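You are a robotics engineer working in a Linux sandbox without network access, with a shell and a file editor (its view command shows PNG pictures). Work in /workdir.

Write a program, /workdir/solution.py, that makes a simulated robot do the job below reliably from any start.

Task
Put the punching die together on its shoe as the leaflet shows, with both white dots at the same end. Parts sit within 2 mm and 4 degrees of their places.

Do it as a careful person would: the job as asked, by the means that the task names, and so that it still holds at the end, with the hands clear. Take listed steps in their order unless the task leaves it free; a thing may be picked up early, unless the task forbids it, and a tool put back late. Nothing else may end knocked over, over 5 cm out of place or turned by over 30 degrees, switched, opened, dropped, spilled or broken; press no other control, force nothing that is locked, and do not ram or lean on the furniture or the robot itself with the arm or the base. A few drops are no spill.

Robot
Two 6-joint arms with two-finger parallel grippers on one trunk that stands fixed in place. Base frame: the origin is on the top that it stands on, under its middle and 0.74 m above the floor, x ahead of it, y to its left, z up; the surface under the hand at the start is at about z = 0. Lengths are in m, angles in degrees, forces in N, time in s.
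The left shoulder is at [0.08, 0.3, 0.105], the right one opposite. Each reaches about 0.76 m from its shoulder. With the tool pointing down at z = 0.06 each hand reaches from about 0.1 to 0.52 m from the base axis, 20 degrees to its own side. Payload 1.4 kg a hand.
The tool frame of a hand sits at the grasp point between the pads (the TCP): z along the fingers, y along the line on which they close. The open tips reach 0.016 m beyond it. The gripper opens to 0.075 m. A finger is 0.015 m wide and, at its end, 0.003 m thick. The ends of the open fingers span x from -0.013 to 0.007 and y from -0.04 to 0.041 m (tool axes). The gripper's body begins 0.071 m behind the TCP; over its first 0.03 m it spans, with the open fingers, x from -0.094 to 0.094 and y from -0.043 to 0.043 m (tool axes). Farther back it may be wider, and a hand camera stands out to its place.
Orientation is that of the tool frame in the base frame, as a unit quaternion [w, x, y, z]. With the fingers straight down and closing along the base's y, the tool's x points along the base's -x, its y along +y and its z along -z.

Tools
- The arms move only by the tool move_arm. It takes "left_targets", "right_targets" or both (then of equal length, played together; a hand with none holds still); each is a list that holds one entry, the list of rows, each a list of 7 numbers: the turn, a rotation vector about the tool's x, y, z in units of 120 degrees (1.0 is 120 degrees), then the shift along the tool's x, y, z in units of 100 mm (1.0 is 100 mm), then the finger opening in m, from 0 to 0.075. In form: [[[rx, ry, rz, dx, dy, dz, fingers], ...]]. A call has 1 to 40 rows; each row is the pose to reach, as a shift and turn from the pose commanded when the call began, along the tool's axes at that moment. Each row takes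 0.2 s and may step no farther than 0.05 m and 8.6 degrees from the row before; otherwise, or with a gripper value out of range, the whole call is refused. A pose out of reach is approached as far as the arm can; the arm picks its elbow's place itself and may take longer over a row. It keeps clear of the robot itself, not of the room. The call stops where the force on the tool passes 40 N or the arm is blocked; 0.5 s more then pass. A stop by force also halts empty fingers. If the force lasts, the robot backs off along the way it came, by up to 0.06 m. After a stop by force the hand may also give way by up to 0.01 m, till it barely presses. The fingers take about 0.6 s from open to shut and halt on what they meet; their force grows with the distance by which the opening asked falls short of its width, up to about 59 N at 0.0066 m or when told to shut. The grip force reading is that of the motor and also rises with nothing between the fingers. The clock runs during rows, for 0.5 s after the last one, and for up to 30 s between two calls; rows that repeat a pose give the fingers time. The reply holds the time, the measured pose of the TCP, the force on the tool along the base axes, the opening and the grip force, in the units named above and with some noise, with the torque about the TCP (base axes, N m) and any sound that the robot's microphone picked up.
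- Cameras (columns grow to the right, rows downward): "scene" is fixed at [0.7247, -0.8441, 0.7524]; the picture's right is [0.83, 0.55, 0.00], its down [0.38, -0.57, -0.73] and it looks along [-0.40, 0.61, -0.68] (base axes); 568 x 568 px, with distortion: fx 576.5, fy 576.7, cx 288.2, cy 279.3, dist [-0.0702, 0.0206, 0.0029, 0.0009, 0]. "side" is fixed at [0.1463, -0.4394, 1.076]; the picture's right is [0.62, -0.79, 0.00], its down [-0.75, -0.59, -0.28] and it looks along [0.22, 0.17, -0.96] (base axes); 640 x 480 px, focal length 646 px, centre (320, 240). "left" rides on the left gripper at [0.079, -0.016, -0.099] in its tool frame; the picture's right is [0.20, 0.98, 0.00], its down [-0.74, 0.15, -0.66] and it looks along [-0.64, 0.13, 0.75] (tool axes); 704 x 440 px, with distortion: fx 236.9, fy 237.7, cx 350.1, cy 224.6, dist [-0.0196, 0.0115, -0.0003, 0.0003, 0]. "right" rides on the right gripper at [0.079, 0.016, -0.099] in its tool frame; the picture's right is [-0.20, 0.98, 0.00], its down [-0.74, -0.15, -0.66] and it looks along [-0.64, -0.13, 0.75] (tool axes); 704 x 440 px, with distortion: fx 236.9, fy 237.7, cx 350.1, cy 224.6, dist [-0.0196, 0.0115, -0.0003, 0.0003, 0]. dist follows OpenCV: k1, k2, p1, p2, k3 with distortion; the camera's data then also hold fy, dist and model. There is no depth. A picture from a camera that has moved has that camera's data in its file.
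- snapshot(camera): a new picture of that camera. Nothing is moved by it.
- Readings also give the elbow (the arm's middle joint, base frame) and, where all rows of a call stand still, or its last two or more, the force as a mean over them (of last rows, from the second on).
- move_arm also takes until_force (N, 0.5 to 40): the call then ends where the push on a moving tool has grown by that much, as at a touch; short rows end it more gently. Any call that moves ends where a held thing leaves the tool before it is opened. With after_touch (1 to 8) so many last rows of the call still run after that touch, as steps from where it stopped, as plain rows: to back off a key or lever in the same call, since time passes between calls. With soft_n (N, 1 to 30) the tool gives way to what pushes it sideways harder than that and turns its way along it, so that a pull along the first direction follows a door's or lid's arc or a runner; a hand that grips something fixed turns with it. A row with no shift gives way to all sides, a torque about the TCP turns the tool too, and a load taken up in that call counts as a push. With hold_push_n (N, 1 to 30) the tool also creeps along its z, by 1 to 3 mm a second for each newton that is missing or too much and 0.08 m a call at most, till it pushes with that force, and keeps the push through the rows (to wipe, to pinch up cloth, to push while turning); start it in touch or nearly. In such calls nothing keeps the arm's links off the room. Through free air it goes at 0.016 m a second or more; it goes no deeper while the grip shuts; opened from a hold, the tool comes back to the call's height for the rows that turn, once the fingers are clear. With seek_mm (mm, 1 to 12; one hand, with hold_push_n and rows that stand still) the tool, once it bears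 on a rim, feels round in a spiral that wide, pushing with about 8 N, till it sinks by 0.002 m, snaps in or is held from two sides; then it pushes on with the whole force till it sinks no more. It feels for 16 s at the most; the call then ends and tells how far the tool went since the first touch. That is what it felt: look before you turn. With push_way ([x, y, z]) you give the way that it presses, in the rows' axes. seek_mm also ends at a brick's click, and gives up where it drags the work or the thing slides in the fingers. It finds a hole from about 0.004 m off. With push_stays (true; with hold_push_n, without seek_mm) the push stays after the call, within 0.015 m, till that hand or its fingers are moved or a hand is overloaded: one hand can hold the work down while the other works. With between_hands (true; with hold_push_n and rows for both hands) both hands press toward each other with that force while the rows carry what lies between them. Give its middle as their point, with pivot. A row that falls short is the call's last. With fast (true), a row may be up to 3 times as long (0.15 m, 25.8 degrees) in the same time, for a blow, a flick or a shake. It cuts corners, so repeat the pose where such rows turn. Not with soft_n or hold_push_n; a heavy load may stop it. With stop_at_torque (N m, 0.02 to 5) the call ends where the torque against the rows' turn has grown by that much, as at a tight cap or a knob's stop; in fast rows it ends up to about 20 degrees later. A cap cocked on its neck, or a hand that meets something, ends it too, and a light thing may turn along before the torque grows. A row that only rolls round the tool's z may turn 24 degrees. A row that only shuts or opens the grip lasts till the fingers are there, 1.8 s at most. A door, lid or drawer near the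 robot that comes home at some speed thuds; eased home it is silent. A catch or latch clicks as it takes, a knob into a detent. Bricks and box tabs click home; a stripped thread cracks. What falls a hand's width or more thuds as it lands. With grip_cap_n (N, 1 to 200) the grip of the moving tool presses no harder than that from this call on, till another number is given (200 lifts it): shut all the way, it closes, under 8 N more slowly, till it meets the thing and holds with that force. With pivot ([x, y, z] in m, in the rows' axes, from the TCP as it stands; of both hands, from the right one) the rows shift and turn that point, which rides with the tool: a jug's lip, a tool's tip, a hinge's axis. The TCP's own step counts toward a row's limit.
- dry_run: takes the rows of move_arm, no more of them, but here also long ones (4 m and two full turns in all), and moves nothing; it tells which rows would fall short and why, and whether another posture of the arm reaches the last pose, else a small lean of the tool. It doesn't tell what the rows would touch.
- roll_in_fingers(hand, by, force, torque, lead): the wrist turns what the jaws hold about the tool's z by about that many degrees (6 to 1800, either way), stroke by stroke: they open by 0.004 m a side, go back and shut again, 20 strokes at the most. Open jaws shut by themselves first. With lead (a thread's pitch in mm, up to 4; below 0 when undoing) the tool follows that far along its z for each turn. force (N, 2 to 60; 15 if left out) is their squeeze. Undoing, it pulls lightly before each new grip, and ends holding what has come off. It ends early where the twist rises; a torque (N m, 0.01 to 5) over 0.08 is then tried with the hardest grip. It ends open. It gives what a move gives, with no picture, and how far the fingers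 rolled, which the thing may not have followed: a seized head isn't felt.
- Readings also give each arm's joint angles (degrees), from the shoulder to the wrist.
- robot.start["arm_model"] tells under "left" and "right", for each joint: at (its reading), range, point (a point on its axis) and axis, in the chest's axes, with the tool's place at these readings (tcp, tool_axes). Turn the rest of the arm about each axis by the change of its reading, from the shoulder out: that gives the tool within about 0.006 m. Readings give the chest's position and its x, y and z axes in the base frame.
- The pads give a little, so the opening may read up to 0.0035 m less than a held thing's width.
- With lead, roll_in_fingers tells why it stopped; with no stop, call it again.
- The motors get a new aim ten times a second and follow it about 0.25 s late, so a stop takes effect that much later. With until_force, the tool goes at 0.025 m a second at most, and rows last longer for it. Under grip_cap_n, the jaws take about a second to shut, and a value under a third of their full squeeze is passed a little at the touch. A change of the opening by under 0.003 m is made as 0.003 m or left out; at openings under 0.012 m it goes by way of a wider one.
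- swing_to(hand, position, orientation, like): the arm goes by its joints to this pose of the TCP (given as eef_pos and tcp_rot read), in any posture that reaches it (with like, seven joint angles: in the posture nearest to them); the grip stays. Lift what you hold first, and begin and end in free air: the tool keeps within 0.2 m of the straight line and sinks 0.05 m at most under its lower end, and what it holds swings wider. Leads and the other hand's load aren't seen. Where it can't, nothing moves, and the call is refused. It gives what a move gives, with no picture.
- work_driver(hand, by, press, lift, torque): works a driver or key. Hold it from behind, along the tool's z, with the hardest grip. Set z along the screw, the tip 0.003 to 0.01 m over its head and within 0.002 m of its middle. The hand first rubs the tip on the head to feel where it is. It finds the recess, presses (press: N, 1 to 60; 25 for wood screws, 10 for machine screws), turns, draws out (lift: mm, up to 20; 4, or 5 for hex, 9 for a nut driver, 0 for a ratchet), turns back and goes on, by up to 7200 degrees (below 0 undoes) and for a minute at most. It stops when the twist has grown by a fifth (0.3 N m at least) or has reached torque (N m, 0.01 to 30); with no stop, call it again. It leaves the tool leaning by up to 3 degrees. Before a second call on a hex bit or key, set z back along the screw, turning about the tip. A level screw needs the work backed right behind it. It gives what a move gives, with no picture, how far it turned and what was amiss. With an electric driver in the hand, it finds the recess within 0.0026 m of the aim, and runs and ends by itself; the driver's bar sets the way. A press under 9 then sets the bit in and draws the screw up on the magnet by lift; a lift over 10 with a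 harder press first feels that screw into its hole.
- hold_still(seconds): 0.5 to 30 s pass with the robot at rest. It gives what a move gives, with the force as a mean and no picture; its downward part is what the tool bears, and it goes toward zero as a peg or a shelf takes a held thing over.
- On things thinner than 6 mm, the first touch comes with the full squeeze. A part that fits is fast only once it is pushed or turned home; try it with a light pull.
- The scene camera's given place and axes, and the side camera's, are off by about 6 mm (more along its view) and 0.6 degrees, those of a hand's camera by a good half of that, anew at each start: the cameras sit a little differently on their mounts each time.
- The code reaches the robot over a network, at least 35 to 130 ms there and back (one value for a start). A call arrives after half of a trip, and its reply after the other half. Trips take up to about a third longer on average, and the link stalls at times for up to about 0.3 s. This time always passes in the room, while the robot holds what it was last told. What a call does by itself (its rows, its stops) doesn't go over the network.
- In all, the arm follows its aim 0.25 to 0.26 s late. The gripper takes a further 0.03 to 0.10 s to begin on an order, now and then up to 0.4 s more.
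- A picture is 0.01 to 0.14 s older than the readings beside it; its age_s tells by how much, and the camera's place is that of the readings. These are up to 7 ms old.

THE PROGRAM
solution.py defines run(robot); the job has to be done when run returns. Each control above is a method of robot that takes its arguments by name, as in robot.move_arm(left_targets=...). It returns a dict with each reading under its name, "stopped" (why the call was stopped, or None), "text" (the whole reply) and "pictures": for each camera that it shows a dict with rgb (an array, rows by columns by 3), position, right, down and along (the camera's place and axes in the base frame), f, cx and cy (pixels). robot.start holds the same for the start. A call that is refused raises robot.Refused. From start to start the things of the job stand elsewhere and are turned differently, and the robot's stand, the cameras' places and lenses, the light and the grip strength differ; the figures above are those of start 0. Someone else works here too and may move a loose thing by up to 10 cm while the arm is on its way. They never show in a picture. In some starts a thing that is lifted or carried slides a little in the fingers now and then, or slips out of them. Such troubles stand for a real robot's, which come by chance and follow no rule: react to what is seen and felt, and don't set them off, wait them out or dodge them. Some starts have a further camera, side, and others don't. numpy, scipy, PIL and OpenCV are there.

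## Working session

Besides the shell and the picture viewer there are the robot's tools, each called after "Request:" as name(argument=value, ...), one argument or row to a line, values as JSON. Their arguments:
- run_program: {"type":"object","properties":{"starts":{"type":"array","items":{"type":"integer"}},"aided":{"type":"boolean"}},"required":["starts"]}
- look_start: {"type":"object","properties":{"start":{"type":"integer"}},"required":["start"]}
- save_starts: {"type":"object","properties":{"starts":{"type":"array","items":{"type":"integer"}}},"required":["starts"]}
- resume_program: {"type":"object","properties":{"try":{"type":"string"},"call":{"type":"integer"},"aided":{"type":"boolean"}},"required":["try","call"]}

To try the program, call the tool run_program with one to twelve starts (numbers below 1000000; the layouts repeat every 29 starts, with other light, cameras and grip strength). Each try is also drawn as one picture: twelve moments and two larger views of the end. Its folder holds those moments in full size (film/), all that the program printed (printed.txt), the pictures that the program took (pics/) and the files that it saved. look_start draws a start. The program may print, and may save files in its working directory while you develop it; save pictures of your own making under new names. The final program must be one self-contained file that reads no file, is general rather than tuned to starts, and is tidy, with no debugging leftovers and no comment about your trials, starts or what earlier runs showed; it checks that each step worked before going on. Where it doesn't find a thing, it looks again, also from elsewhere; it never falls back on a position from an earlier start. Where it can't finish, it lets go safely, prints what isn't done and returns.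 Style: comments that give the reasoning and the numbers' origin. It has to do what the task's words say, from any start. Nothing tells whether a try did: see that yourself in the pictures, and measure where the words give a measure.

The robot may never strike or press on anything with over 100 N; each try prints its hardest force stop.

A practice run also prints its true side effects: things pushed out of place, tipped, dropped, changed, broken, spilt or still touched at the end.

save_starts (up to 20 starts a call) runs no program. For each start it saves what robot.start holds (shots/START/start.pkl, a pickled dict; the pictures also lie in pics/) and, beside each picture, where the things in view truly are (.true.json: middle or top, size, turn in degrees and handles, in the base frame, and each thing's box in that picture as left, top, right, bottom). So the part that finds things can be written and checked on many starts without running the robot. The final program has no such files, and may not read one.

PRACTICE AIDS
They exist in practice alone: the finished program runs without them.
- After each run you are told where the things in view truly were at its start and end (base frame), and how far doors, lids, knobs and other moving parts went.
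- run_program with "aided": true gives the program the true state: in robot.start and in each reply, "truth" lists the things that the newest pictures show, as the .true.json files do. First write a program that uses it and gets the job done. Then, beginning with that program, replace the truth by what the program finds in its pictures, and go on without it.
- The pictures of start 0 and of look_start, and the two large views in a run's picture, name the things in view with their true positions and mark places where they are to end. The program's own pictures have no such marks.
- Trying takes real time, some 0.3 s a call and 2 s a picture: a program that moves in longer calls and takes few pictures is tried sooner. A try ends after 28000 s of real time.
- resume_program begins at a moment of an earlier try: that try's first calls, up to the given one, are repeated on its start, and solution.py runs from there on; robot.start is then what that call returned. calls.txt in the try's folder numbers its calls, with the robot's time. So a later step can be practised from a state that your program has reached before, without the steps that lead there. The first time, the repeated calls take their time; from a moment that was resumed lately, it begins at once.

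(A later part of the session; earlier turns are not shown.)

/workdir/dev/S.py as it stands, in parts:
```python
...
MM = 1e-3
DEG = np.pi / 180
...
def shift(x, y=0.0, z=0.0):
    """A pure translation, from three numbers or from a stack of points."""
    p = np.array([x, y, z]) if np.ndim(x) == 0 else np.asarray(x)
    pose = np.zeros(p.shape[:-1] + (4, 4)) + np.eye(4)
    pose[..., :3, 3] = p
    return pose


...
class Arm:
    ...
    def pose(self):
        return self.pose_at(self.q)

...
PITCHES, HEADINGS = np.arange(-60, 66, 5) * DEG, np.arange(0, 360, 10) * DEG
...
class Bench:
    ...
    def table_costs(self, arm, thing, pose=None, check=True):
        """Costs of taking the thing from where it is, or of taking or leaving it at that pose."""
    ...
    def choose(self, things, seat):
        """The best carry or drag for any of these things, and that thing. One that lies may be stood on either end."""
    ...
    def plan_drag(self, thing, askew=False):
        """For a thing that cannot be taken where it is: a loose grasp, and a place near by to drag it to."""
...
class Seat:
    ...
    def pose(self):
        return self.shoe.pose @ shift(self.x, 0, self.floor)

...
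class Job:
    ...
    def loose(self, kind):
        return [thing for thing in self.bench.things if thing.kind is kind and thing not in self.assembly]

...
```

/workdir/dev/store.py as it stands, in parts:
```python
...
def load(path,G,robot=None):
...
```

Request:
run_program(
  starts=[438,439,440,441,442,443,444,445],
)

```text
start 438: the program ran to its end; ended at 901 s after 480 calls; force stops 0; side effects: none; picture: runs/039_start438/film.png
truly, at the start (base frame, m): die shoe middle [0.358, -0.123, 0.012], turned -44.0 degrees; guide pillar middle [0.099, 0.071, 0.06], turned -45.0 degrees; spacer collar middle [0.276, -0.185, 0.007], turned 101.0 degrees; guide pillar middle [0.139, 0.03, 0.06], turned -45.0 degrees; spacer collar middle [0.264, -0.404, 0.007], turned 28.0 degrees; small die button middle [0.503, -0.243, 0.014], turned -88.0 degrees; red die spring middle [0.545, -0.286, 0.014], turned -171.0 degrees; small punch middle [0.157, -0.033, 0.023], turned -87.0 degrees; large die button middle [0.349, -0.24, 0.014], turned -78.0 degrees; yellow die spring middle [0.561, -0.509, 0.014], turned -8.0 degrees; large punch middle [0.212, -0.209, 0.023], turned 166.0 degrees; stripper plate middle [0.208, 0.163, 0.006], turned -88.0 degrees; top plate middle [0.427, -0.035, 0.023], turned 142.0 degrees; spotting blue tin middle [0.269, 0.41, 0.03], turned -45.0 degrees; leaflet middle [0.621, 0.005, 0.133], turned -42.0 degrees
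truly, at the end (base frame, m): die shoe middle [0.358, -0.123, 0.012], turned -44.0 degrees; guide pillar middle [0.411, -0.175, 0.061], turned -19.0 degrees; spacer collar middle [0.304, -0.072, 0.031], turned 118.0 degrees; guide pillar middle [0.304, -0.072, 0.061], turned -78.0 degrees; spacer collar middle [0.411, -0.175, 0.031], turned 85.0 degrees; small die button middle [0.34, -0.106, 0.019], turned -51.0 degrees; red die spring middle [0.339, -0.106, 0.06], turned -134.0 degrees; small punch middle [0.339, -0.106, 0.062], turned -121.0 degrees; large die button middle [0.376, -0.141, 0.019], turned -61.0 degrees; yellow die spring middle [0.375, -0.141, 0.06], turned 73.0 degrees; large punch middle [0.376, -0.141, 0.062], turned -178.0 degrees; stripper plate middle [0.357, -0.123, 0.044], turned -44.0 degrees; top plate middle [0.357, -0.123, 0.108], turned 136.0 degrees; spotting blue tin middle [0.269, 0.41, 0.03], turned -45.0 degrees

start 439: the program ran to its end; ended at 758 s after 410 calls; force stops 0; side effects: none; picture: runs/039_start439/film.png
truly, at the start (base frame, m): die shoe middle [0.402, -0.129, 0.012], turned -37.0 degrees; guide pillar middle [0.099, 0.071, 0.06], turned -45.0 degrees; spacer collar middle [0.499, -0.078, 0.007], turned 160.0 degrees; guide pillar middle [0.139, 0.03, 0.06], turned -45.0 degrees; spacer collar middle [0.345, -0.214, 0.007], turned 29.0 degrees; small die button middle [0.379, -0.372, 0.014], turned -1.0 degrees; red die spring middle [0.669, -0.334, 0.014], turned -164.0 degrees; small punch middle [0.058, -0.069, 0.023], turned -9.0 degrees; large die button middle [0.215, -0.295, 0.014], turned 2.0 degrees; yellow die spring middle [0.54, -0.185, 0.014], turned -169.0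 degrees; large punch middle [0.145, -0.253, 0.023], turned -124.0 degrees; stripper plate middle [0.237, 0.227, 0.006], turned -10.0 degrees; top plate middle [0.519, -0.375, 0.023], turned -123.0 degrees; spotting blue tin middle [0.269, 0.41, 0.03], turned -45.0 degrees; leaflet middle [0.633, -0.005, 0.133], turned -49.0 degrees
truly, at the end (base frame, m): die shoe middle [0.402, -0.129, 0.012], turned -37.0 degrees; guide pillar middle [0.461, -0.173, 0.061], turned -111.0 degrees; spacer collar middle [0.461, -0.173, 0.031], turned 156.0 degrees; guide pillar middle [0.343, -0.085, 0.061], turned -81.0 degrees; spacer collar middle [0.343, -0.085, 0.031], turned 54.0 degrees; small die button middle [0.382, -0.114, 0.019], turned 43.0 degrees; red die spring middle [0.382, -0.115, 0.06], turned -140.0 degrees; small punch middle [0.382, -0.114, 0.062], turned -85.0 degrees; yellow die spring middle [0.422, -0.144, 0.06], turned -123.0 degrees; stripper plate middle [0.402, -0.129, 0.044], turned -36.0 degrees; top plate middle [0.402, -0.129, 0.108], turned -37.0 degrees; spotting blue tin middle [0.269, 0.41, 0.03], turned -45.0 degrees

start 440: the program ran to its end; ended at 818 s after 429 calls; force stops 0; side effects: none; picture: runs/039_start440/film.png
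truly, at the start (base frame, m): die shoe middle [0.385, 0.101, 0.012], turned -34.0 degrees; guide pillar middle [0.566, 0.396, 0.06], turned -135.0 degrees; spacer collar middle [0.222, 0.201, 0.007], turned 107.0 degrees; guide pillar middle [0.525, 0.356, 0.06], turned -135.0 degrees; spacer collar middle [0.18, -0.066, 0.007], turned -39.0 degrees; small die button middle [0.445, 0.187, 0.014], turned -110.0 degrees; red die spring middle [0.109, 0.015, 0.014], turned -36.0 degrees; small punch middle [0.458, 0.243, 0.023], turned -61.0 degrees; large die button middle [0.298, -0.013, 0.014], turned 10.0 degrees; yellow die spring middle [0.194, -0.006, 0.014], turned 69.0 degrees; large punch middle [0.406, 0.259, 0.023], turned -3.0 degrees; stripper plate middle [0.635, 0.299, 0.006], turned 80.0 degrees; top plate middle [0.213, -0.18, 0.023], turned -148.0 degrees; strip stock carton middle [0.247, -0.431, 0.035], turned -139.0 degrees; leaflet middle [0.538, -0.096, 0.133], turned -134.0 degrees
truly, at the end (base frame, m): die shoe middle [0.385, 0.101, 0.012], turned -34.0 degrees; guide pillar middle [0.445, 0.059, 0.061], turned -179.0 degrees; spacer collar middle [0.323, 0.142, 0.031], turned 91.0 degrees; guide pillar middle [0.323, 0.142, 0.061], turned 180.0 degrees; spacer collar middle [0.445, 0.059, 0.031], turned 50.0 degrees; small die button middle [0.364, 0.115, 0.019], turned -124.0 degrees; red die spring middle [0.364, 0.116, 0.06], turned 5.0 degrees; small punch middle [0.363, 0.115, 0.062], turned -87.0 degrees; large die button middle [0.405, 0.087, 0.019], turned 26.0 degrees; yellow die spring middle [0.404, 0.087, 0.06], turned 106.0 degrees; large punch middle [0.404, 0.087, 0.062], turned -27.0 degrees; stripper plate middle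 [0.384, 0.101, 0.044], turned -34.0 degrees; top plate middle [0.384, 0.1, 0.108], turned -34.0 degrees; strip stock carton middle [0.247, -0.431, 0.035], turned -139.0 degrees

start 441: the program ran to its end; ended at 780 s after 412 calls; force stops 0; side effects: none; picture: runs/039_start441/film.png
truly, at the start (base frame, m): die shoe middle [0.306, -0.204, 0.012], turned 78.0 degrees; guide pillar middle [0.134, 0.035, 0.06], turned -45.0 degrees; spacer collar middle [0.513, -0.243, 0.007], turned -106.0 degrees; guide pillar middle [0.175, -0.005, 0.06], turned -45.0 degrees; spacer collar middle [0.645, -0.447, 0.007], turned 10.0 degrees; small die button middle [0.565, -0.36, 0.014], turned -76.0 degrees; red die spring middle [0.406, -0.357, 0.014], turned -154.0 degrees; small punch middle [0.122, -0.051, 0.023], turned 168.0 degrees; large die button middle [0.473, -0.136, 0.014], turned 92.0 degrees; yellow die spring middle [0.523, -0.399, 0.014], turned -5.0 degrees; large punch middle [0.191, -0.129, 0.023], turned -34.0 degrees; stripper plate middle [0.297, 0.197, 0.006], turned -164.0 degrees; top plate middle [0.614, -0.239, 0.023], turned -53.0 degrees; spotting blue tin middle [0.304, 0.375, 0.03], turned -45.0 degrees; leaflet middle [0.651, -0.031, 0.133], turned -44.0 degrees
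truly, at the end (base frame, m): die shoe middle [0.306, -0.204, 0.012], turned 78.0 degrees; guide pillar middle [0.322, -0.131, 0.061], turned -90.0 degrees; spacer collar middle [0.291, -0.276, 0.031], turned -109.0 degrees; guide pillar middle [0.291, -0.276, 0.061], turned -108.0 degrees; spacer collar middle [0.322, -0.131, 0.031], turned 58.0 degrees; small die button middle [0.301, -0.229, 0.019], turned -45.0 degrees; red die spring middle [0.301, -0.228, 0.06], turned -125.0 degrees; small punch middle [0.301, -0.228, 0.062], turned 105.0 degrees; large die button middle [0.311, -0.18, 0.019], turned 100.0 degrees; yellow die spring middle [0.312, -0.179, 0.06], turned 70.0 degrees; large punch middle [0.311, -0.179, 0.062], turned -66.0 degrees; stripper plate middle [0.306, -0.203, 0.044], turned 78.0 degrees; top plate middle [0.307, -0.204, 0.108], turned -102.0 degrees; spotting blue tin middle [0.304, 0.375, 0.03], turned -45.0 degrees

start 442: the program ran to its end; ended at 822 s after 442 calls; force stops 0; side effects: none; picture: runs/039_start442/film.png
truly, at the start (base frame, m): die shoe middle [0.39, 0.134, 0.012], turned -128.0 degrees; guide pillar middle [0.566, 0.396, 0.06], turned -135.0 degrees; spacer collar middle [0.209, -0.052, 0.007], turned 145.0 degrees; guide pillar middle [0.525, 0.356, 0.06], turned -135.0 degrees; spacer collar middle [0.069, 0.041, 0.007], turned 47.0 degrees; small die button middle [0.264, 0.135, 0.014], turned 70.0 degrees; red die spring middle [0.09, -0.132, 0.014], turned 67.0 degrees; small punch middle [0.295, 0.353, 0.023], turned 1.0 degrees; large die button middle [0.2, 0.03, 0.014], turned 162.0 degrees; yellow die spring middle [0.12, 0.134, 0.014], turned 148.0 degrees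; large punch middle [0.274, 0.24, 0.023], turned 136.0 degrees; stripper plate middle [0.65, 0.303, 0.006], turned -105.0 degrees; top plate middle [0.279, -0.095, 0.023], turned -135.0 degrees; strip stock carton middle [0.247, -0.431, 0.035], turned -139.0 degrees; leaflet middle [0.496, -0.119, 0.133], turned -141.0 degrees
truly, at the end (base frame, m): die shoe middle [0.39, 0.134, 0.012], turned -128.0 degrees; guide pillar middle [0.345, 0.076, 0.061], turned 176.0 degrees; spacer collar middle [0.436, 0.192, 0.031], turned -166.0 degrees; guide pillar middle [0.436, 0.192, 0.061], turned -163.0 degrees; spacer collar middle [0.344, 0.075, 0.031], turned -59.0 degrees; small die button middle [0.406, 0.153, 0.019], turned 90.0 degrees; red die spring middle [0.406, 0.153, 0.06], turned 93.0 degrees; small punch middle [0.406, 0.153, 0.062], turned -38.0 degrees; large die button middle [0.375, 0.114, 0.019], turned -153.0 degrees; yellow die spring middle [0.374, 0.114, 0.06], turned -168.0 degrees; stripper plate middle [0.391, 0.134, 0.044], turned -128.0 degrees; top plate middle [0.39, 0.134, 0.108], turned -128.0 degrees; strip stock carton middle [0.247, -0.431, 0.035], turned -139.0 degrees; leaflet middle [0.496, -0.119, 0.133], turned -141.0 degrees

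start 443: the program ran to its end; ended at 731 s after 416 calls; force stops 0; side effects: none; picture: runs/039_start443/film.png
truly, at the start (base frame, m): die shoe middle [0.361, 0.193, 0.012], turned 171.0 degrees; guide pillar middle [0.27, 0.53, 0.06], turned -90.0 degrees; spacer collar middle [0.282, -0.068, 0.007], turned 47.0 degrees; guide pillar middle [0.27, 0.473, 0.06], turned -90.0 degrees; spacer collar middle [0.149, 0.069, 0.007], turned 164.0 degrees; small die button middle [0.222, 0.197, 0.014], turned 171.0 degrees; red die spring middle [0.181, 0.206, 0.014], turned 71.0 degrees; small punch middle [0.304, 0.467, 0.023], turned 44.0 degrees; large die button middle [0.416, 0.084, 0.014], turned -110.0 degrees; yellow die spring middle [0.336, 0.039, 0.014], turned -51.0 degrees; large punch middle [0.212, 0.25, 0.023], turned 99.0 degrees; stripper plate middle [0.421, 0.563, 0.006], turned 116.0 degrees; top plate middle [0.282, -0.154, 0.023], turned -169.0 degrees; strip stock carton middle [0.63, -0.28, 0.035], turned -94.0 degrees
truly, at the end (base frame, m): die shoe middle [0.362, 0.193, 0.012], turned 171.0 degrees; guide pillar middle [0.435, 0.181, 0.061], turned -150.0 degrees; spacer collar middle [0.435, 0.181, 0.031], turned 84.0 degrees; guide pillar middle [0.288, 0.204, 0.061], turned -150.0 degrees; spacer collar middle [0.288, 0.204, 0.031], turned -145.0 degrees; small die button middle [0.386, 0.189, 0.019], turned -178.0 degrees; red die spring middle [0.386, 0.19, 0.06], turned 72.0 degrees; small punch middle [0.386, 0.189, 0.062], turned -5.0 degrees; large die button middle [0.337, 0.197, 0.019], turned -100.0 degrees; yellow die spring middle [0.336, 0.196, 0.06], turned -30.0 degrees; large punch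 middle [0.337, 0.197, 0.062], turned 70.0 degrees; stripper plate middle [0.361, 0.193, 0.044], turned 171.0 degrees; top plate middle [0.361, 0.193, 0.108], turned 171.0 degrees; leaflet middle [0.598, 0.22, 0.133], turned -93.0 degrees; strip stock carton middle [0.63, -0.28, 0.035], turned -94.0 degrees

start 444: the program ran to its end; ended at 816 s after 434 calls; force stops 0; side effects: none; picture: runs/039_start444/film.png
truly, at the start (base frame, m): die shoe middle [0.484, -0.18, 0.012], turned -51.0 degrees; guide pillar middle [0.17, 0.0, 0.06], turned -45.0 degrees; spacer collar middle [0.543, -0.421, 0.007], turned -73.0 degrees; guide pillar middle [0.21, -0.04, 0.06], turned -45.0 degrees; spacer collar middle [0.345, -0.284, 0.007], turned -174.0 degrees; small die button middle [0.286, -0.273, 0.014], turned 133.0 degrees; red die spring middle [0.672, -0.417, 0.014], turned -75.0 degrees; small punch middle [0.212, -0.303, 0.023], turned 158.0 degrees; large die button middle [0.695, -0.347, 0.014], turned 81.0 degrees; yellow die spring middle [0.437, -0.291, 0.014], turned 21.0 degrees; large punch middle [0.341, -0.2, 0.023], turned -45.0 degrees; stripper plate middle [0.328, 0.01, 0.006], turned 176.0 degrees; top plate middle [0.42, -0.487, 0.023], turned -69.0 degrees; spotting blue tin middle [0.339, 0.339, 0.03], turned -45.0 degrees; leaflet middle [0.603, 0.007, 0.133], turned -45.0 degrees
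truly, at the end (base frame, m): die shoe middle [0.484, -0.18, 0.012], turned -51.0 degrees; guide pillar middle [0.53, -0.237, 0.061], turned -107.0 degrees; spacer collar middle [0.53, -0.237, 0.031], turned -52.0 degrees; guide pillar middle [0.437, -0.122, 0.061], turned -85.0 degrees; spacer collar middle [0.437, -0.122, 0.031], turned -157.0 degrees; small die button middle [0.468, -0.16, 0.019], turned 152.0 degrees; red die spring middle [0.467, -0.16, 0.06], turned -43.0 degrees; small punch middle [0.468, -0.159, 0.062], turned -153.0 degrees; large die button middle [0.499, -0.199, 0.019], turned 91.0 degrees; yellow die spring middle [0.498, -0.198, 0.06], turned -19.0 degrees; large punch middle [0.499, -0.199, 0.062], turned -55.0 degrees; stripper plate middle [0.483, -0.179, 0.044], turned -51.0 degrees; top plate middle [0.483, -0.179, 0.108], turned -51.0 degrees; spotting blue tin middle [0.339, 0.339, 0.03], turned -45.0 degrees

start 445: the program ran to its end; ended at 689 s after 379 calls; force stops 0; side effects: none; picture: runs/039_start445/film.png
truly, at the start (base frame, m): die shoe middle [0.305, 0.127, 0.012], turned 169.0 degrees; guide pillar middle [0.27, 0.43, 0.06], turned -90.0 degrees; spacer collar middle [0.12, 0.035, 0.007], turned -5.0 degrees; guide pillar middle [0.27, 0.373, 0.06], turned -90.0 degrees; spacer collar middle [0.197, 0.003, 0.007], turned 159.0 degrees; small die button middle [0.2, -0.169, 0.014], turned 105.0 degrees; red die spring middle [0.257, -0.24, 0.014], turned 151.0 degrees; small punch middle [0.195, 0.332, 0.023], turned -64.0 degrees; large die button middle [0.113, -0.172, 0.014], turned -31.0 degrees; yellow die spring middle [0.261, -0.123, 0.014], turned 136.0 degrees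; large punch middle [0.138, 0.253, 0.023], turned 116.0 degrees; stripper plate middle [0.438, 0.393, 0.006], turned -83.0 degrees; top plate middle [0.389, -0.14, 0.023], turned -110.0 degrees; strip stock carton middle [0.63, -0.38, 0.035], turned -94.0 degrees; leaflet middle [0.598, 0.055, 0.133], turned -85.0 degrees
truly, at the end (base frame, m): die shoe middle [0.305, 0.127, 0.012], turned 169.0 degrees; guide pillar middle [0.378, 0.112, 0.061], turned -152.0 degrees; spacer collar middle [0.233, 0.142, 0.031], turned 20.0 degrees; guide pillar middle [0.233, 0.141, 0.061], turned -152.0 degrees; spacer collar middle [0.378, 0.112, 0.031], turned -175.0 degrees; small die button middle [0.33, 0.122, 0.02], turned 145.0 degrees; red die spring middle [0.33, 0.122, 0.06], turned -159.0 degrees; small punch middle [0.33, 0.122, 0.062], turned -134.0 degrees; large die button middle [0.281, 0.132, 0.019], turned -23.0 degrees; yellow die spring middle [0.281, 0.132, 0.06], turned 165.0 degrees; large punch middle [0.281, 0.131, 0.062], turned 135.0 degrees; stripper plate middle [0.305, 0.127, 0.044], turned 169.0 degrees; top plate middle [0.306, 0.126, 0.108], turned -11.0 degrees; strip stock carton middle [0.63, -0.38, 0.035], turned -94.0 degrees
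```

```bash
cd /workdir; for s in 438 439 440 441 442 443 444 445; do echo -n "$s: "; cat runs/039_start$s/printed.txt | head -3 | tr '\n' ' '; echo; done; cat dev/fin.py; python3 dev/fin.py 438 439 440 441 442 443 444 445
```

```text
438: 
439: 
440: 
441: 
442: 
443: 
444: 
445: 
# usage: fin.py START[:k] .. : crop of the k-th last hand picture (7 = before the top plate is fetched, 1 = after it is let go)
import sys,glob,json,cv2,numpy as np
ims=[]
for a in sys.argv[1:]:
    s,k=(a+':7').split(':')[:2]
    d=sorted(glob.glob('/workdir/runs/*_start'+s))[-1]
    f=sorted((p for p in glob.glob(d+'/pics/*.png') if 'left' in p or 'right' in p),key=lambda p:int(p.split('/')[-1].split('_')[0]))[-int(k)]
    im=cv2.imread(f)[::-1,::-1][190:440,210:490]
    ims.append(cv2.putText(np.ascontiguousarray((255*(im/255.)**.8).astype(np.uint8)),a,(4,16),0,.5,(0,255,255),1))
ims+=[ims[0]*0]*(-len(ims)%4 if len(ims)>4 else 0)
cv2.imwrite('/workdir/v/a.png',np.vstack([np.hstack(ims[i:i+4]) for i in range(0,len(ims),4)]))
```

View /workdir/v/a.png

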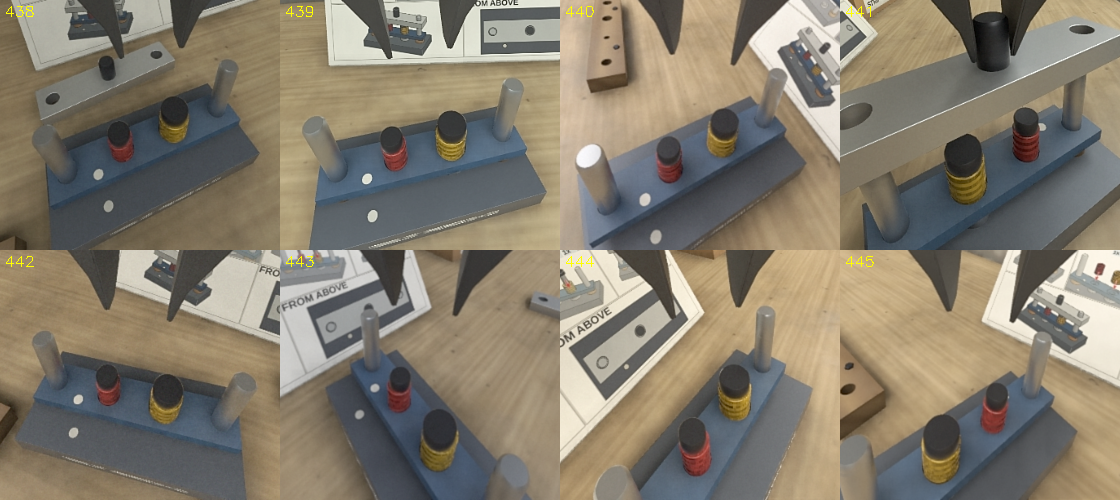

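```bash
cd /workdir && python3 dev/fin.py 439:36 439:40 439:44 439:48
```

```text
(no output)
```

View /workdir/v/a.png

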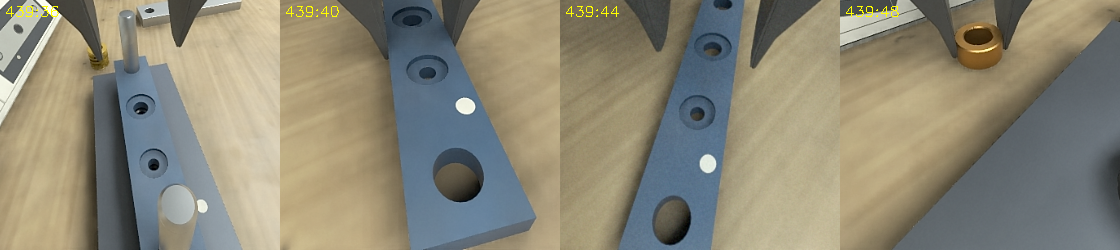

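Request:
run_program(
  starts=[446,447,448,449,450,451,452,453],
)

```text
start 446: the program ran to its end; ended at 819 s after 435 calls; force stops 0; side effects: none; picture: runs/040_start446/film.png
truly, at the start (base frame, m): die shoe middle [0.405, -0.137, 0.012], turned -108.0 degrees; guide pillar middle [0.17, 0.0, 0.06], turned -45.0 degrees; spacer collar middle [0.548, -0.225, 0.007], turned -99.0 degrees; guide pillar middle [0.21, -0.04, 0.06], turned -45.0 degrees; spacer collar middle [0.496, -0.371, 0.007], turned 108.0 degrees; small die button middle [0.503, -0.286, 0.014], turned 51.0 degrees; red die spring middle [0.542, -0.501, 0.014], turned -23.0 degrees; small punch middle [0.305, -0.043, 0.023], turned -17.0 degrees; large die button middle [0.792, -0.265, 0.014], turned 160.0 degrees; yellow die spring middle [0.426, -0.349, 0.014], turned -113.0 degrees; large punch middle [0.19, -0.292, 0.023], turned -32.0 degrees; stripper plate middle [0.324, 0.142, 0.006], turned 0.0 degrees; top plate middle [0.635, -0.345, 0.023], turned -72.0 degrees; spotting blue tin middle [0.339, 0.339, 0.03], turned -45.0 degrees; leaflet middle [0.622, -0.004, 0.133], turned -37.0 degrees
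truly, at the end (base frame, m): die shoe middle [0.405, -0.137, 0.012], turned -108.0 degrees; guide pillar middle [0.427, -0.066, 0.061], turned -82.0 degrees; guide pillar middle [0.383, -0.207, 0.061], turned -92.0 degrees; spacer collar middle [0.383, -0.208, 0.031], turned 130.0 degrees; small die button middle [0.413, -0.113, 0.019], turned 84.0 degrees; red die spring middle [0.412, -0.113, 0.06], turned 50.0 degrees; small punch middle [0.413, -0.113, 0.062], turned -54.0 degrees; large die button middle [0.398, -0.161, 0.019], turned 172.0 degrees; yellow die spring middle [0.397, -0.161, 0.06], turned -80.0 degrees; large punch middle [0.397, -0.161, 0.062], turned 10.0 degrees; stripper plate middle [0.405, -0.137, 0.044], turned -108.0 degrees; top plate middle [0.405, -0.136, 0.108], turned -108.0 degrees; spotting blue tin middle [0.339, 0.339, 0.03], turned -45.0 degrees

start 447: the program ran to its end; ended at 800 s after 427 calls; force stops 0; side effects: none; picture: runs/040_start447/film.png
truly, at the start (base frame, m): die shoe middle [0.398, -0.14, 0.012], turned -167.0 degrees; guide pillar middle [0.099, 0.071, 0.06], turned -45.0 degrees; spacer collar middle [0.504, -0.364, 0.007], turned 63.0 degrees; guide pillar middle [0.139, 0.03, 0.06], turned -45.0 degrees; spacer collar middle [0.631, -0.182, 0.007], turned 48.0 degrees; small die button middle [0.525, -0.23, 0.014], turned 69.0 degrees; red die spring middle [0.437, -0.41, 0.014], turned 23.0 degrees; small punch middle [0.109, -0.058, 0.023], turned 90.0 degrees; large die button middle [0.268, -0.345, 0.014], turned 83.0 degrees; yellow die spring middle [0.684, -0.244, 0.014], turned -123.0 degrees; large punch middle [0.235, -0.129, 0.023], turned -164.0 degrees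; stripper plate middle [0.198, 0.138, 0.006], turned 119.0 degrees; top plate middle [0.504, -0.455, 0.023], turned -132.0 degrees; spotting blue tin middle [0.269, 0.41, 0.03], turned -45.0 degrees; leaflet middle [0.565, 0.088, 0.133], turned -46.0 degrees
truly, at the end (base frame, m): die shoe middle [0.398, -0.14, 0.012], turned -167.0 degrees; guide pillar middle [0.326, -0.157, 0.061], turned -105.0 degrees; spacer collar middle [0.47, -0.123, 0.031], turned 96.0 degrees; guide pillar middle [0.47, -0.123, 0.061], turned -101.0 degrees; spacer collar middle [0.326, -0.157, 0.031], turned 60.0 degrees; small die button middle [0.422, -0.135, 0.019], turned 83.0 degrees; red die spring middle [0.423, -0.134, 0.06], turned 47.0 degrees; small punch middle [0.423, -0.134, 0.062], turned 33.0 degrees; large die button middle [0.374, -0.146, 0.019], turned 115.0 degrees; yellow die spring middle [0.374, -0.146, 0.06], turned -111.0 degrees; large punch middle [0.374, -0.146, 0.062], turned -88.0 degrees; stripper plate middle [0.398, -0.14, 0.044], turned -167.0 degrees; top plate middle [0.398, -0.14, 0.108], turned -167.0 degrees; spotting blue tin middle [0.269, 0.41, 0.03], turned -45.0 degrees

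start 448: the program ran to its end; ended at 698 s after 383 calls; force stops 0; side effects: none; picture: runs/040_start448/film.png
truly, at the start (base frame, m): die shoe middle [0.375, 0.12, 0.012], turned -135.0 degrees; guide pillar middle [0.566, 0.396, 0.06], turned -135.0 degrees; spacer collar middle [0.361, 0.246, 0.007], turned -141.0 degrees; guide pillar middle [0.525, 0.356, 0.06], turned -135.0 degrees; spacer collar middle [0.394, -0.02, 0.007], turned -18.0 degrees; small die button middle [0.242, -0.026, 0.014], turned 145.0 degrees; red die spring middle [0.148, -0.037, 0.014], turned -32.0 degrees; small punch middle [0.412, 0.385, 0.023], turned 123.0 degrees; large die button middle [0.103, 0.071, 0.014], turned 124.0 degrees; yellow die spring middle [0.165, 0.102, 0.014], turned -113.0 degrees; large punch middle [0.312, 0.32, 0.023], turned -136.0 degrees; stripper plate middle [0.698, 0.337, 0.006], turned 112.0 degrees; top plate middle [0.215, -0.148, 0.023], turned -46.0 degrees; strip stock carton middle [0.247, -0.431, 0.035], turned -139.0 degrees; leaflet middle [0.591, -0.06, 0.133], turned -138.0 degrees
truly, at the end (base frame, m): die shoe middle [0.375, 0.12, 0.012], turned -135.0 degrees; guide pillar middle [0.322, 0.068, 0.061], turned 169.0 degrees; spacer collar middle [0.427, 0.172, 0.031], turned -157.0 degrees; guide pillar middle [0.427, 0.172, 0.061], turned -171.0 degrees; spacer collar middle [0.322, 0.068, 0.031], turned -23.0 degrees; small die button middle [0.392, 0.138, 0.019], turned -179.0 degrees; red die spring middle [0.393, 0.137, 0.06], turned 15.0 degrees; small punch middle [0.393, 0.137, 0.062], turned 88.0 degrees; large die button middle [0.357, 0.103, 0.019], turned 169.0 degrees; yellow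 die spring middle [0.357, 0.102, 0.06], turned -69.0 degrees; large punch middle [0.357, 0.102, 0.062], turned -171.0 degrees; stripper plate middle [0.375, 0.12, 0.044], turned -135.0 degrees; top plate middle [0.375, 0.12, 0.108], turned 45.0 degrees; strip stock carton middle [0.247, -0.431, 0.035], turned -139.0 degrees

start 449: the program ran to its end; ended at 774 s after 415 calls; force stops 0; side effects: none; picture: runs/040_start449/film.png
truly, at the start (base frame, m): die shoe middle [0.401, 0.121, 0.012], turned -135.0 degrees; guide pillar middle [0.566, 0.396, 0.06], turned -135.0 degrees; spacer collar middle [0.289, 0.021, 0.007], turned 1.0 degrees; guide pillar middle [0.525, 0.356, 0.06], turned -135.0 degrees; spacer collar middle [0.441, -0.018, 0.007], turned 31.0 degrees; small die button middle [0.207, 0.17, 0.014], turned 6.0 degrees; red die spring middle [0.238, 0.202, 0.014], turned -54.0 degrees; small punch middle [0.598, 0.356, 0.023], turned 13.0 degrees; large die button middle [0.338, 0.2, 0.014], turned -97.0 degrees; yellow die spring middle [0.267, -0.042, 0.014], turned -130.0 degrees; large punch middle [0.455, 0.383, 0.023], turned -37.0 degrees; stripper plate middle [0.681, 0.265, 0.006], turned -92.0 degrees; top plate middle [0.201, -0.117, 0.023], turned -25.0 degrees; strip stock carton middle [0.247, -0.431, 0.035], turned -139.0 degrees; leaflet middle [0.564, -0.106, 0.133], turned -136.0 degrees
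truly, at the end (base frame, m): die shoe middle [0.401, 0.121, 0.012], turned -135.0 degrees; guide pillar middle [0.349, 0.069, 0.061], turned 179.0 degrees; spacer collar middle [0.349, 0.068, 0.031], turned 15.0 degrees; guide pillar middle [0.454, 0.173, 0.061], turned -160.0 degrees; spacer collar middle [0.454, 0.172, 0.031], turned 46.0 degrees; small die button middle [0.419, 0.138, 0.019], turned 31.0 degrees; red die spring middle [0.419, 0.139, 0.06], turned -69.0 degrees; large die button middle [0.383, 0.103, 0.019], turned -102.0 degrees; yellow die spring middle [0.384, 0.103, 0.06], turned -98.0 degrees; large punch middle [0.384, 0.103, 0.062], turned -82.0 degrees; stripper plate middle [0.402, 0.121, 0.044], turned -135.0 degrees; top plate middle [0.401, 0.121, 0.108], turned 45.0 degrees; strip stock carton middle [0.247, -0.431, 0.035], turned -139.0 degrees

start 450: the program ran to its end; ended at 733 s after 394 calls; force stops 0; side effects: none; picture: runs/040_start450/film.png
truly, at the start (base frame, m): die shoe middle [0.405, -0.166, 0.012], turned 137.0 degrees; guide pillar middle [0.099, 0.071, 0.06], turned -45.0 degrees; spacer collar middle [0.409, -0.038, 0.007], turned -137.0 degrees; guide pillar middle [0.139, 0.03, 0.06], turned -45.0 degrees; spacer collar middle [0.708, -0.239, 0.007], turned 15.0 degrees; small die button middle [0.369, 0.015, 0.014], turned -9.0 degrees; red die spring middle [0.35, -0.413, 0.014], turned 59.0 degrees; small punch middle [0.064, -0.038, 0.023], turned 175.0 degrees; large die button middle [0.454, -0.437, 0.014], turned -28.0 degrees; yellow die spring middle [0.463, -0.525, 0.014], turned 15.0 degrees; large punch middle [0.285, -0.232, 0.023], turned -8.0 degrees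; stripper plate middle [0.212, 0.167, 0.006], turned -103.0 degrees; top plate middle [0.591, -0.296, 0.023], turned -32.0 degrees; spotting blue tin middle [0.269, 0.41, 0.03], turned -45.0 degrees; leaflet middle [0.622, 0.027, 0.133], turned -44.0 degrees
truly, at the end (base frame, m): die shoe middle [0.405, -0.167, 0.012], turned 137.0 degrees; guide pillar middle [0.459, -0.217, 0.061], turned -108.0 degrees; spacer collar middle [0.459, -0.217, 0.031], turned -159.0 degrees; guide pillar middle [0.351, -0.116, 0.061], turned -99.0 degrees; spacer collar middle [0.351, -0.116, 0.031], turned 42.0 degrees; small die button middle [0.423, -0.184, 0.019], turned -43.0 degrees; red die spring middle [0.423, -0.184, 0.06], turned 115.0 degrees; small punch middle [0.424, -0.184, 0.062], turned 42.0 degrees; large die button middle [0.387, -0.15, 0.019], turned 19.0 degrees; yellow die spring middle [0.386, -0.15, 0.06], turned 65.0 degrees; large punch middle [0.387, -0.15, 0.062], turned -1.0 degrees; stripper plate middle [0.405, -0.167, 0.044], turned 137.0 degrees; top plate middle [0.405, -0.167, 0.108], turned -43.0 degrees

start 451: the program ran to its end; ended at 668 s after 365 calls; force stops 0; side effects: none; picture: runs/040_start451/film.png
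truly, at the start (base frame, m): die shoe middle [0.288, 0.185, 0.012], turned -88.0 degrees; guide pillar middle [0.27, 0.53, 0.06], turned -90.0 degrees; spacer collar middle [0.4, 0.017, 0.007], turned -98.0 degrees; guide pillar middle [0.27, 0.473, 0.06], turned -90.0 degrees; spacer collar middle [0.288, -0.199, 0.007], turned 113.0 degrees; small die button middle [0.209, 0.085, 0.014], turned -95.0 degrees; red die spring middle [0.136, 0.054, 0.014], turned -14.0 degrees; small punch middle [0.241, 0.391, 0.023], turned -2.0 degrees; large die button middle [0.168, 0.226, 0.014], turned -41.0 degrees; yellow die spring middle [0.38, 0.094, 0.014], turned 48.0 degrees; large punch middle [0.145, 0.289, 0.023], turned 158.0 degrees; stripper plate middle [0.391, 0.436, 0.006], turned 124.0 degrees; top plate middle [0.425, -0.189, 0.023], turned -45.0 degrees; leaflet middle [0.587, 0.205, 0.133], turned -86.0 degrees; strip stock carton middle [0.63, -0.28, 0.035], turned -94.0 degrees; spotting blue tin middle [0.63, 0.65, 0.03], turned -90.0 degrees
truly, at the end (base frame, m): die shoe middle [0.288, 0.185, 0.012], turned -88.0 degrees; guide pillar middle [0.286, 0.259, 0.061], turned -148.0 degrees; spacer collar middle [0.286, 0.259, 0.031], turned -65.0 degrees; guide pillar middle [0.29, 0.111, 0.061], turned -166.0 degrees; spacer collar middle [0.29, 0.111, 0.031], turned 145.0 degrees; small die button middle [0.287, 0.21, 0.019], turned -52.0 degrees; red die spring middle [0.287, 0.21, 0.06], turned 40.0 degrees; small punch middle [0.288, 0.21, 0.062], turned -49.0 degrees; large die button middle [0.289, 0.16, 0.019], turned -61.0 degrees; yellow die spring middle [0.289, 0.159, 0.06], turned 11.0 degrees; large punch middle [0.145, 0.289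, 0.023], turned 158.0 degrees; stripper plate middle [0.288, 0.184, 0.044], turned -88.0 degrees; top plate middle [0.425, -0.189, 0.023], turned -45.0 degrees; leaflet middle [0.587, 0.205, 0.133], turned -86.0 degrees; strip stock carton middle [0.63, -0.28, 0.035], turned -94.0 degrees
Not done: there is no way to bring the large punch to its place.
Still to be fitted: large punch, top plate

start 452: the program ran to its end; ended at 801 s after 422 calls; force stops 0; side effects: none; picture: runs/040_start452/film.png
truly, at the start (base frame, m): die shoe middle [0.395, -0.131, 0.012], turned -109.0 degrees; guide pillar middle [0.099, 0.071, 0.06], turned -45.0 degrees; spacer collar middle [0.528, -0.196, 0.007], turned -81.0 degrees; guide pillar middle [0.139, 0.03, 0.06], turned -45.0 degrees; spacer collar middle [0.31, -0.345, 0.007], turned 62.0 degrees; small die button middle [0.289, -0.257, 0.014], turned 21.0 degrees; red die spring middle [0.488, -0.344, 0.014], turned -37.0 degrees; small punch middle [0.096, -0.045, 0.023], turned 5.0 degrees; large die button middle [0.455, -0.494, 0.014], turned -83.0 degrees; yellow die spring middle [0.538, -0.407, 0.014], turned 125.0 degrees; large punch middle [0.206, -0.25, 0.023], turned -101.0 degrees; stripper plate middle [0.257, 0.208, 0.006], turned -111.0 degrees; top plate middle [0.703, -0.307, 0.023], turned -59.0 degrees; spotting blue tin middle [0.269, 0.41, 0.03], turned -45.0 degrees; leaflet middle [0.609, 0.034, 0.133], turned -41.0 degrees
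truly, at the end (base frame, m): die shoe middle [0.395, -0.131, 0.012], turned -109.0 degrees; guide pillar middle [0.418, -0.061, 0.061], turned -94.0 degrees; spacer collar middle [0.418, -0.061, 0.031], turned -59.0 degrees; guide pillar middle [0.371, -0.201, 0.061], turned -104.0 degrees; spacer collar middle [0.371, -0.201, 0.031], turned 82.0 degrees; small die button middle [0.403, -0.107, 0.019], turned 32.0 degrees; red die spring middle [0.403, -0.106, 0.06], turned -37.0 degrees; small punch middle [0.403, -0.107, 0.062], turned -65.0 degrees; large die button middle [0.387, -0.155, 0.019], turned -33.0 degrees; yellow die spring middle [0.386, -0.154, 0.06], turned 166.0 degrees; stripper plate middle [0.395, -0.131, 0.044], turned -109.0 degrees; top plate middle [0.395, -0.131, 0.108], turned -109.0 degrees; spotting blue tin middle [0.269, 0.41, 0.03], turned -45.0 degrees

start 453: the program ran to its end; ended at 747 s after 403 calls; force stops 0; side effects: none; picture: runs/040_start453/film.png
truly, at the start (base frame, m): die shoe middle [0.37, 0.122, 0.012], turned -42.0 degrees; guide pillar middle [0.566, 0.396, 0.06], turned -135.0 degrees; spacer collar middle [0.053, -0.085, 0.007], turned 107.0 degrees; guide pillar middle [0.525, 0.356, 0.06], turned -135.0 degrees; spacer collar middle [0.206, 0.057, 0.007], turned -56.0 degrees; small die button middle [0.303, 0.029, 0.014], turned -177.0 degrees; red die spring middle [0.08, 0.097, 0.014], turned 159.0 degrees; small punch middle [0.399, 0.332, 0.023], turned 144.0 degrees; large die button middle [0.16, 0.092, 0.014], turned 3.0 degrees; yellow die spring middle [0.104, -0.113, 0.014], turned -25.0 degrees; large punch middle [0.332, 0.309, 0.023], turned -53.0 degrees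; stripper plate middle [0.576, 0.252, 0.006], turned -166.0 degrees; top plate middle [0.238, -0.131, 0.023], turned 31.0 degrees; strip stock carton middle [0.247, -0.431, 0.035], turned -139.0 degrees; leaflet middle [0.633, 0.007, 0.133], turned -144.0 degrees
truly, at the end (base frame, m): die shoe middle [0.37, 0.122, 0.012], turned -42.0 degrees; guide pillar middle [0.425, 0.072, 0.061], turned -178.0 degrees; spacer collar middle [0.425, 0.072, 0.031], turned -125.0 degrees; guide pillar middle [0.316, 0.172, 0.061], turned -158.0 degrees; spacer collar middle [0.316, 0.172, 0.031], turned -29.0 degrees; small die button middle [0.352, 0.139, 0.019], turned -160.0 degrees; red die spring middle [0.352, 0.139, 0.06], turned -156.0 degrees; small punch middle [0.352, 0.139, 0.062], turned 111.0 degrees; large die button middle [0.389, 0.105, 0.019], turned 39.0 degrees; yellow die spring middle [0.389, 0.105, 0.06], turned 34.0 degrees; large punch middle [0.389, 0.105, 0.062], turned -86.0 degrees; stripper plate middle [0.371, 0.122, 0.044], turned -42.0 degrees; top plate middle [0.37, 0.122, 0.108], turned 138.0 degrees; strip stock carton middle [0.247, -0.431, 0.035], turned -139.0 degrees
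```

```bash
cd /workdir; grep -n "PLAN" runs/034_start422/trace.txt | cut -c1-150 | tail -6; cat dev/q1.py; ls runs/034_start422/cp3*.pkl; python3 dev/fin.py 439:52 439:56 446:7 446:40 446:44 449 452 451:1
```

```text
351:271 PLAN yellow spring 25 at [0.372 0.096] left cost 0.2 pitch 10 drop 0  t 666
391:291 PLAN small punch -25 at [0.231 0.394] left cost 0.0 pitch 10 drop 0  t 716
455:329 PLAN large punch 25 at [0.134 0.291] left cost 18.3 pitch -35 drop 0  t 815
478:346 PLAN large punch 25 at [0.160 0.448] left cost 0.1 pitch 10 drop 0  t 847
532:378 PLAN top plate 0 at [0.418 -0.189] right cost 3.1 pitch 10 drop 0 relay [0.16 -0.09] t 943
552:393 PLAN top plate 0 at [0.160 -0.090] left cost 0.1 pitch 10 drop 0  t 976
import sys,time,resource,signal,traceback
import S,store
from S import *
job=store.load(sys.argv[1],vars(S))
seat=next(s for s in job.seats if not s.thing)
def alarm(*a): raise KeyboardInterrupt
signal.signal(signal.SIGALRM,alarm);signal.alarm(200)
t=time.time()
try:
    c,th=job.bench.choose(job.loose(seat.kind),seat)
    print(seat.kind.name,type(c).__name__,c.cost,getattr(c,'spot',None))
except KeyboardInterrupt: traceback.print_exc()
print('s',time.time()-t,'MB',resource.getrusage(resource.RUSAGE_SELF).ru_maxrss/1024)
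runs/034_start422/cp329.pkl
runs/034_start422/cp339.pkl
runs/034_start422/cp346.pkl
runs/034_start422/cp378.pkl
runs/034_start422/cp393.pkl
```

View /workdir/v/a.png

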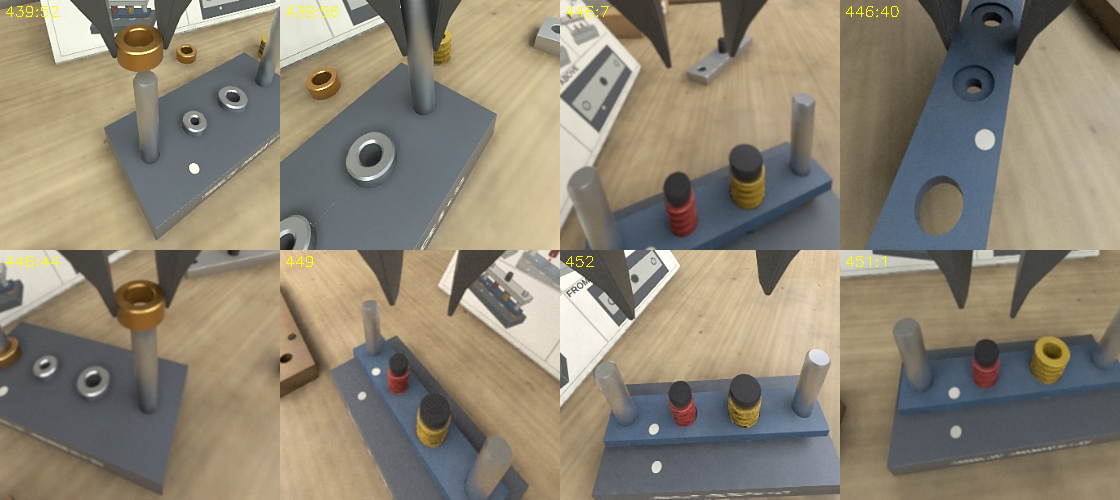

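```bash
cd /workdir && sed -n 455,478p runs/034_start422/trace.txt | cut -c1-170; cat > dev/q8.py <<'E'
import sys,time
import S,store
from S import *
np.set_printoptions(precision=1,suppress=True,linewidth=250)
job=store.load('/workdir/runs/034_start422/cp329.pkl',vars(S))
seat=next(s for s in job.seats if not s.thing)
th=job.loose(seat.kind)[0];b=job.bench;p0=th.pose.copy()
print(th.middle/MM)
new=S.FINGER_BALLS
for name,balls in (('new',new),('old',new[:-3])):
    S.FINGER_BALLS=balls
    for dx,dy in ((0,0),(-3,0),(3,0),(0,3),(0,-3),(-6,0),(6,0),(12,0)):
        th.pose=shift(dx*MM,dy*MM,0)@p0
        out=[]
        for arm in job.arms:
            c=b.table_costs(arm,th);i=np.unravel_index(c.argmin(),c.shape)
            out.append((arm.hand,round(float(c.min()),1),round(PITCHES[i[0]]/DEG),round(HEADINGS[i[1]]/DEG),int(np.isfinite(c).sum()),int(np.isfinite(b.table_costs(arm,th,None,False)).sum())))
        print(name,dx,dy,out)
S.FINGER_BALLS=new;th.pose=p0
c,t=b.choose([th],seat);print(type(c).__name__,c.cost)
print(b.plan_drag(th).cost)
E
cd dev && python3 q8.py
```

```text
329 PLAN large punch 25 at [0.134 0.291] left cost 18.3 pitch -35 drop 0  t 815
330  travel left [23 1 129 81 7 -9] err [-1.2 -1.4 -0.4] bias [0.3 -0.4 0.4 -0.1 -0.0 0.2]
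331  look grain 575 links 48 own [-0.11 0.07 0.08] [-0.2 0.2 0.8]
331   fit loose large punch sup 0.94 n 61 x [0.0 0.0 -0.0] [-0.4 -0.7 0.0] 0.01 doubt [0.00 0.00 0.00] [0.12 0.09 0.66]
332  down  z67.1 rtz [-0.6 -1.0 0.1] turn [-0.2 -0.0 -0.1] eq [-0.1 -0.1 0.2 0.0 0.2 0.0] Fz 2
333  glide z48.3 rtz [-0.6 -0.7 -0.2] turn [0.2 0.1 -0.1] eq [-0.3 -0.2 0.2 -0.0 -0.1 -0.2] Fz -0
334  push  z43.6 rtz [0.0 -0.3 0.4] turn [0.2 0.1 0.0] eq [-0.2 -0.2 -0.0 0.1 -0.0 -0.3] Fz 1
335   note width 22.6 of 24.0
336  look grain 693 links 102 own [-0.08 0.14 0.09] [-0.2 -0.0 0.8]
336   fit loose large punch sup 0.95 n 40 x [-0.0 -0.0 -0.0] [-0.2 0.2 -0.1] -0.04 doubt [0.00 0.00 0.00] [0.10 0.11 0.62]
336   held off (tool axes) [-0.1 -0.1 -0.3] [0.2 -0.4 -0.6]
337  glide z32.9 rtz [1.3 0.6 -0.2] turn [0.0 -0.5 0.2] eq [0.2 -0.2 -0.1 -0.2 0.1 0.2] Fz -2
337 TROUBLE no free way for the left arm | width 22.6 tool [152 305 86]
338  look grain 0 links 102 own [0.00 0.00 0.00] [0.0 0.0 0.0]
339 CHECKPOINT
340  travel left [76 19 105 84 11 -17] err [-0.9 -0.9 -0.6] bias [0.4 -0.2 0.1 0.1 -0.0 0.2]
341  look grain 763 links 55 own [-0.07 0.03 0.07] [-0.2 -0.0 0.6]
341   inhand 0 large punch [0.0 0.0 0.0] [-0.0 -0.0 -0.1] ev [34 29 21 25 17] sup 0.97 n 41
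342  down  z5.0 rtz [-1.7 -1.3 -0.8] turn [-0.1 -0.1 0.3] eq [0.1 -0.2 0.6 -0.3 0.2 -0.2] Fz 1
343  push  z-2.0 rtz [-1.4 -1.2 1.1] turn [-0.3 -0.1 0.2] eq [0.0 -0.2 0.2 0.2 0.2 -0.1] Fz 2
344  press 1 z43.7 F [1 4 1] lag [0.0 0.1 -0.0 -0.6 -0.2 0.0]
346  glide z77.7 rtz [-0.3 -0.4 2.0] turn [-0.1 -0.3 0.1] eq [0.1 -0.2 -0.1 0.4 0.3 0.2] Fz -3
346 CHECKPOINT
346 PLAN large punch 25 at [0.160 0.448] left cost 0.1 pitch 10 drop 0  t 847
[134.5 290.7  23. ]Traceback (most recent call last):
  File "/workdir/dev/q8.py", line 16, in <module>
    c=b.table_costs(arm,th);i=np.unravel_index(c.argmin(),c.shape)
  File "/workdir/dev/S.py", line 1533, in table_costs
    return pitch_cost() + self.costs(arm, tools, GRIPS[kind][0] * MM + TAKE_ROOM, usable, [thing] * len(there), there, check)
                          ~~~~~~~~~~^^^^^^^^^^^^^^^^^^^^^^^^^^^^^^^^^^^^^^^^^^^^^^^^^^^^^^^^^^^^^^^^^^^^^^^^^^^^^^^^^^^^^^^^^
  File "/workdir/dev/S.py", line 1507, in costs
    for dead_end in arm.dead_ends:
                    ^^^^^^^^^^^^^
AttributeError: 'Arm' object has no attribute 'dead_ends'
```

```bash
cd /workdir/dev && sed -i 's/^seat=next/for a in job.arms: a.dead_ends=[]\nseat=next/' q8.py && python3 q8.py
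```

```text
[134.5 290.7  23. ]
new 0 0 [('right', inf, -60, 0, 0, 73), ('left', 5.2, -35, 40, 2, 395)]
new -3 0 [('right', inf, -60, 0, 0, 72), ('left', inf, -60, 0, 0, 391)]
new 3 0 [('right', inf, -60, 0, 0, 71), ('left', 3.8, -35, 40, 5, 394)]
new 0 3 [('right', inf, -60, 0, 0, 68), ('left', inf, -60, 0, 0, 392)]
new 0 -3 [('right', inf, -60, 0, 0, 75), ('left', 5.4, -40, 40, 1, 392)]
new -6 0 [('right', inf, -60, 0, 0, 71), ('left', inf, -60, 0, 0, 383)]
new 6 0 [('right', inf, -60, 0, 0, 72), ('left', 2.6, -30, 40, 12, 404)]
new 12 0 [('right', inf, -60, 0, 0, 72), ('left', 1.5, -20, 40, 23, 412)]
old 0 0 [('right', inf, -60, 0, 0, 73), ('left', 5.2, -35, 40, 3, 395)]
old -3 0 [('right', inf, -60, 0, 0, 72), ('left', inf, -60, 0, 0, 391)]
old 3 0 [('right', inf, -60, 0, 0, 71), ('left', 3.8, -35, 40, 7, 394)]
old 0 3 [('right', inf, -60, 0, 0, 68), ('left', 6.8, -45, 50, 2, 392)]
old 0 -3 [('right', inf, -60, 0, 0, 75), ('left', 5.4, -40, 40, 2, 392)]
old -6 0 [('right', inf, -60, 0, 0, 71), ('left', inf, -60, 0, 0, 383)]
old 6 0 [('right', inf, -60, 0, 0, 72), ('left', 2.6, -30, 40, 13, 404)]
old 12 0 [('right', inf, -60, 0, 0, 72), ('left', 1.5, -20, 40, 25, 412)]
Carry 18.305010349353665
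inf
```

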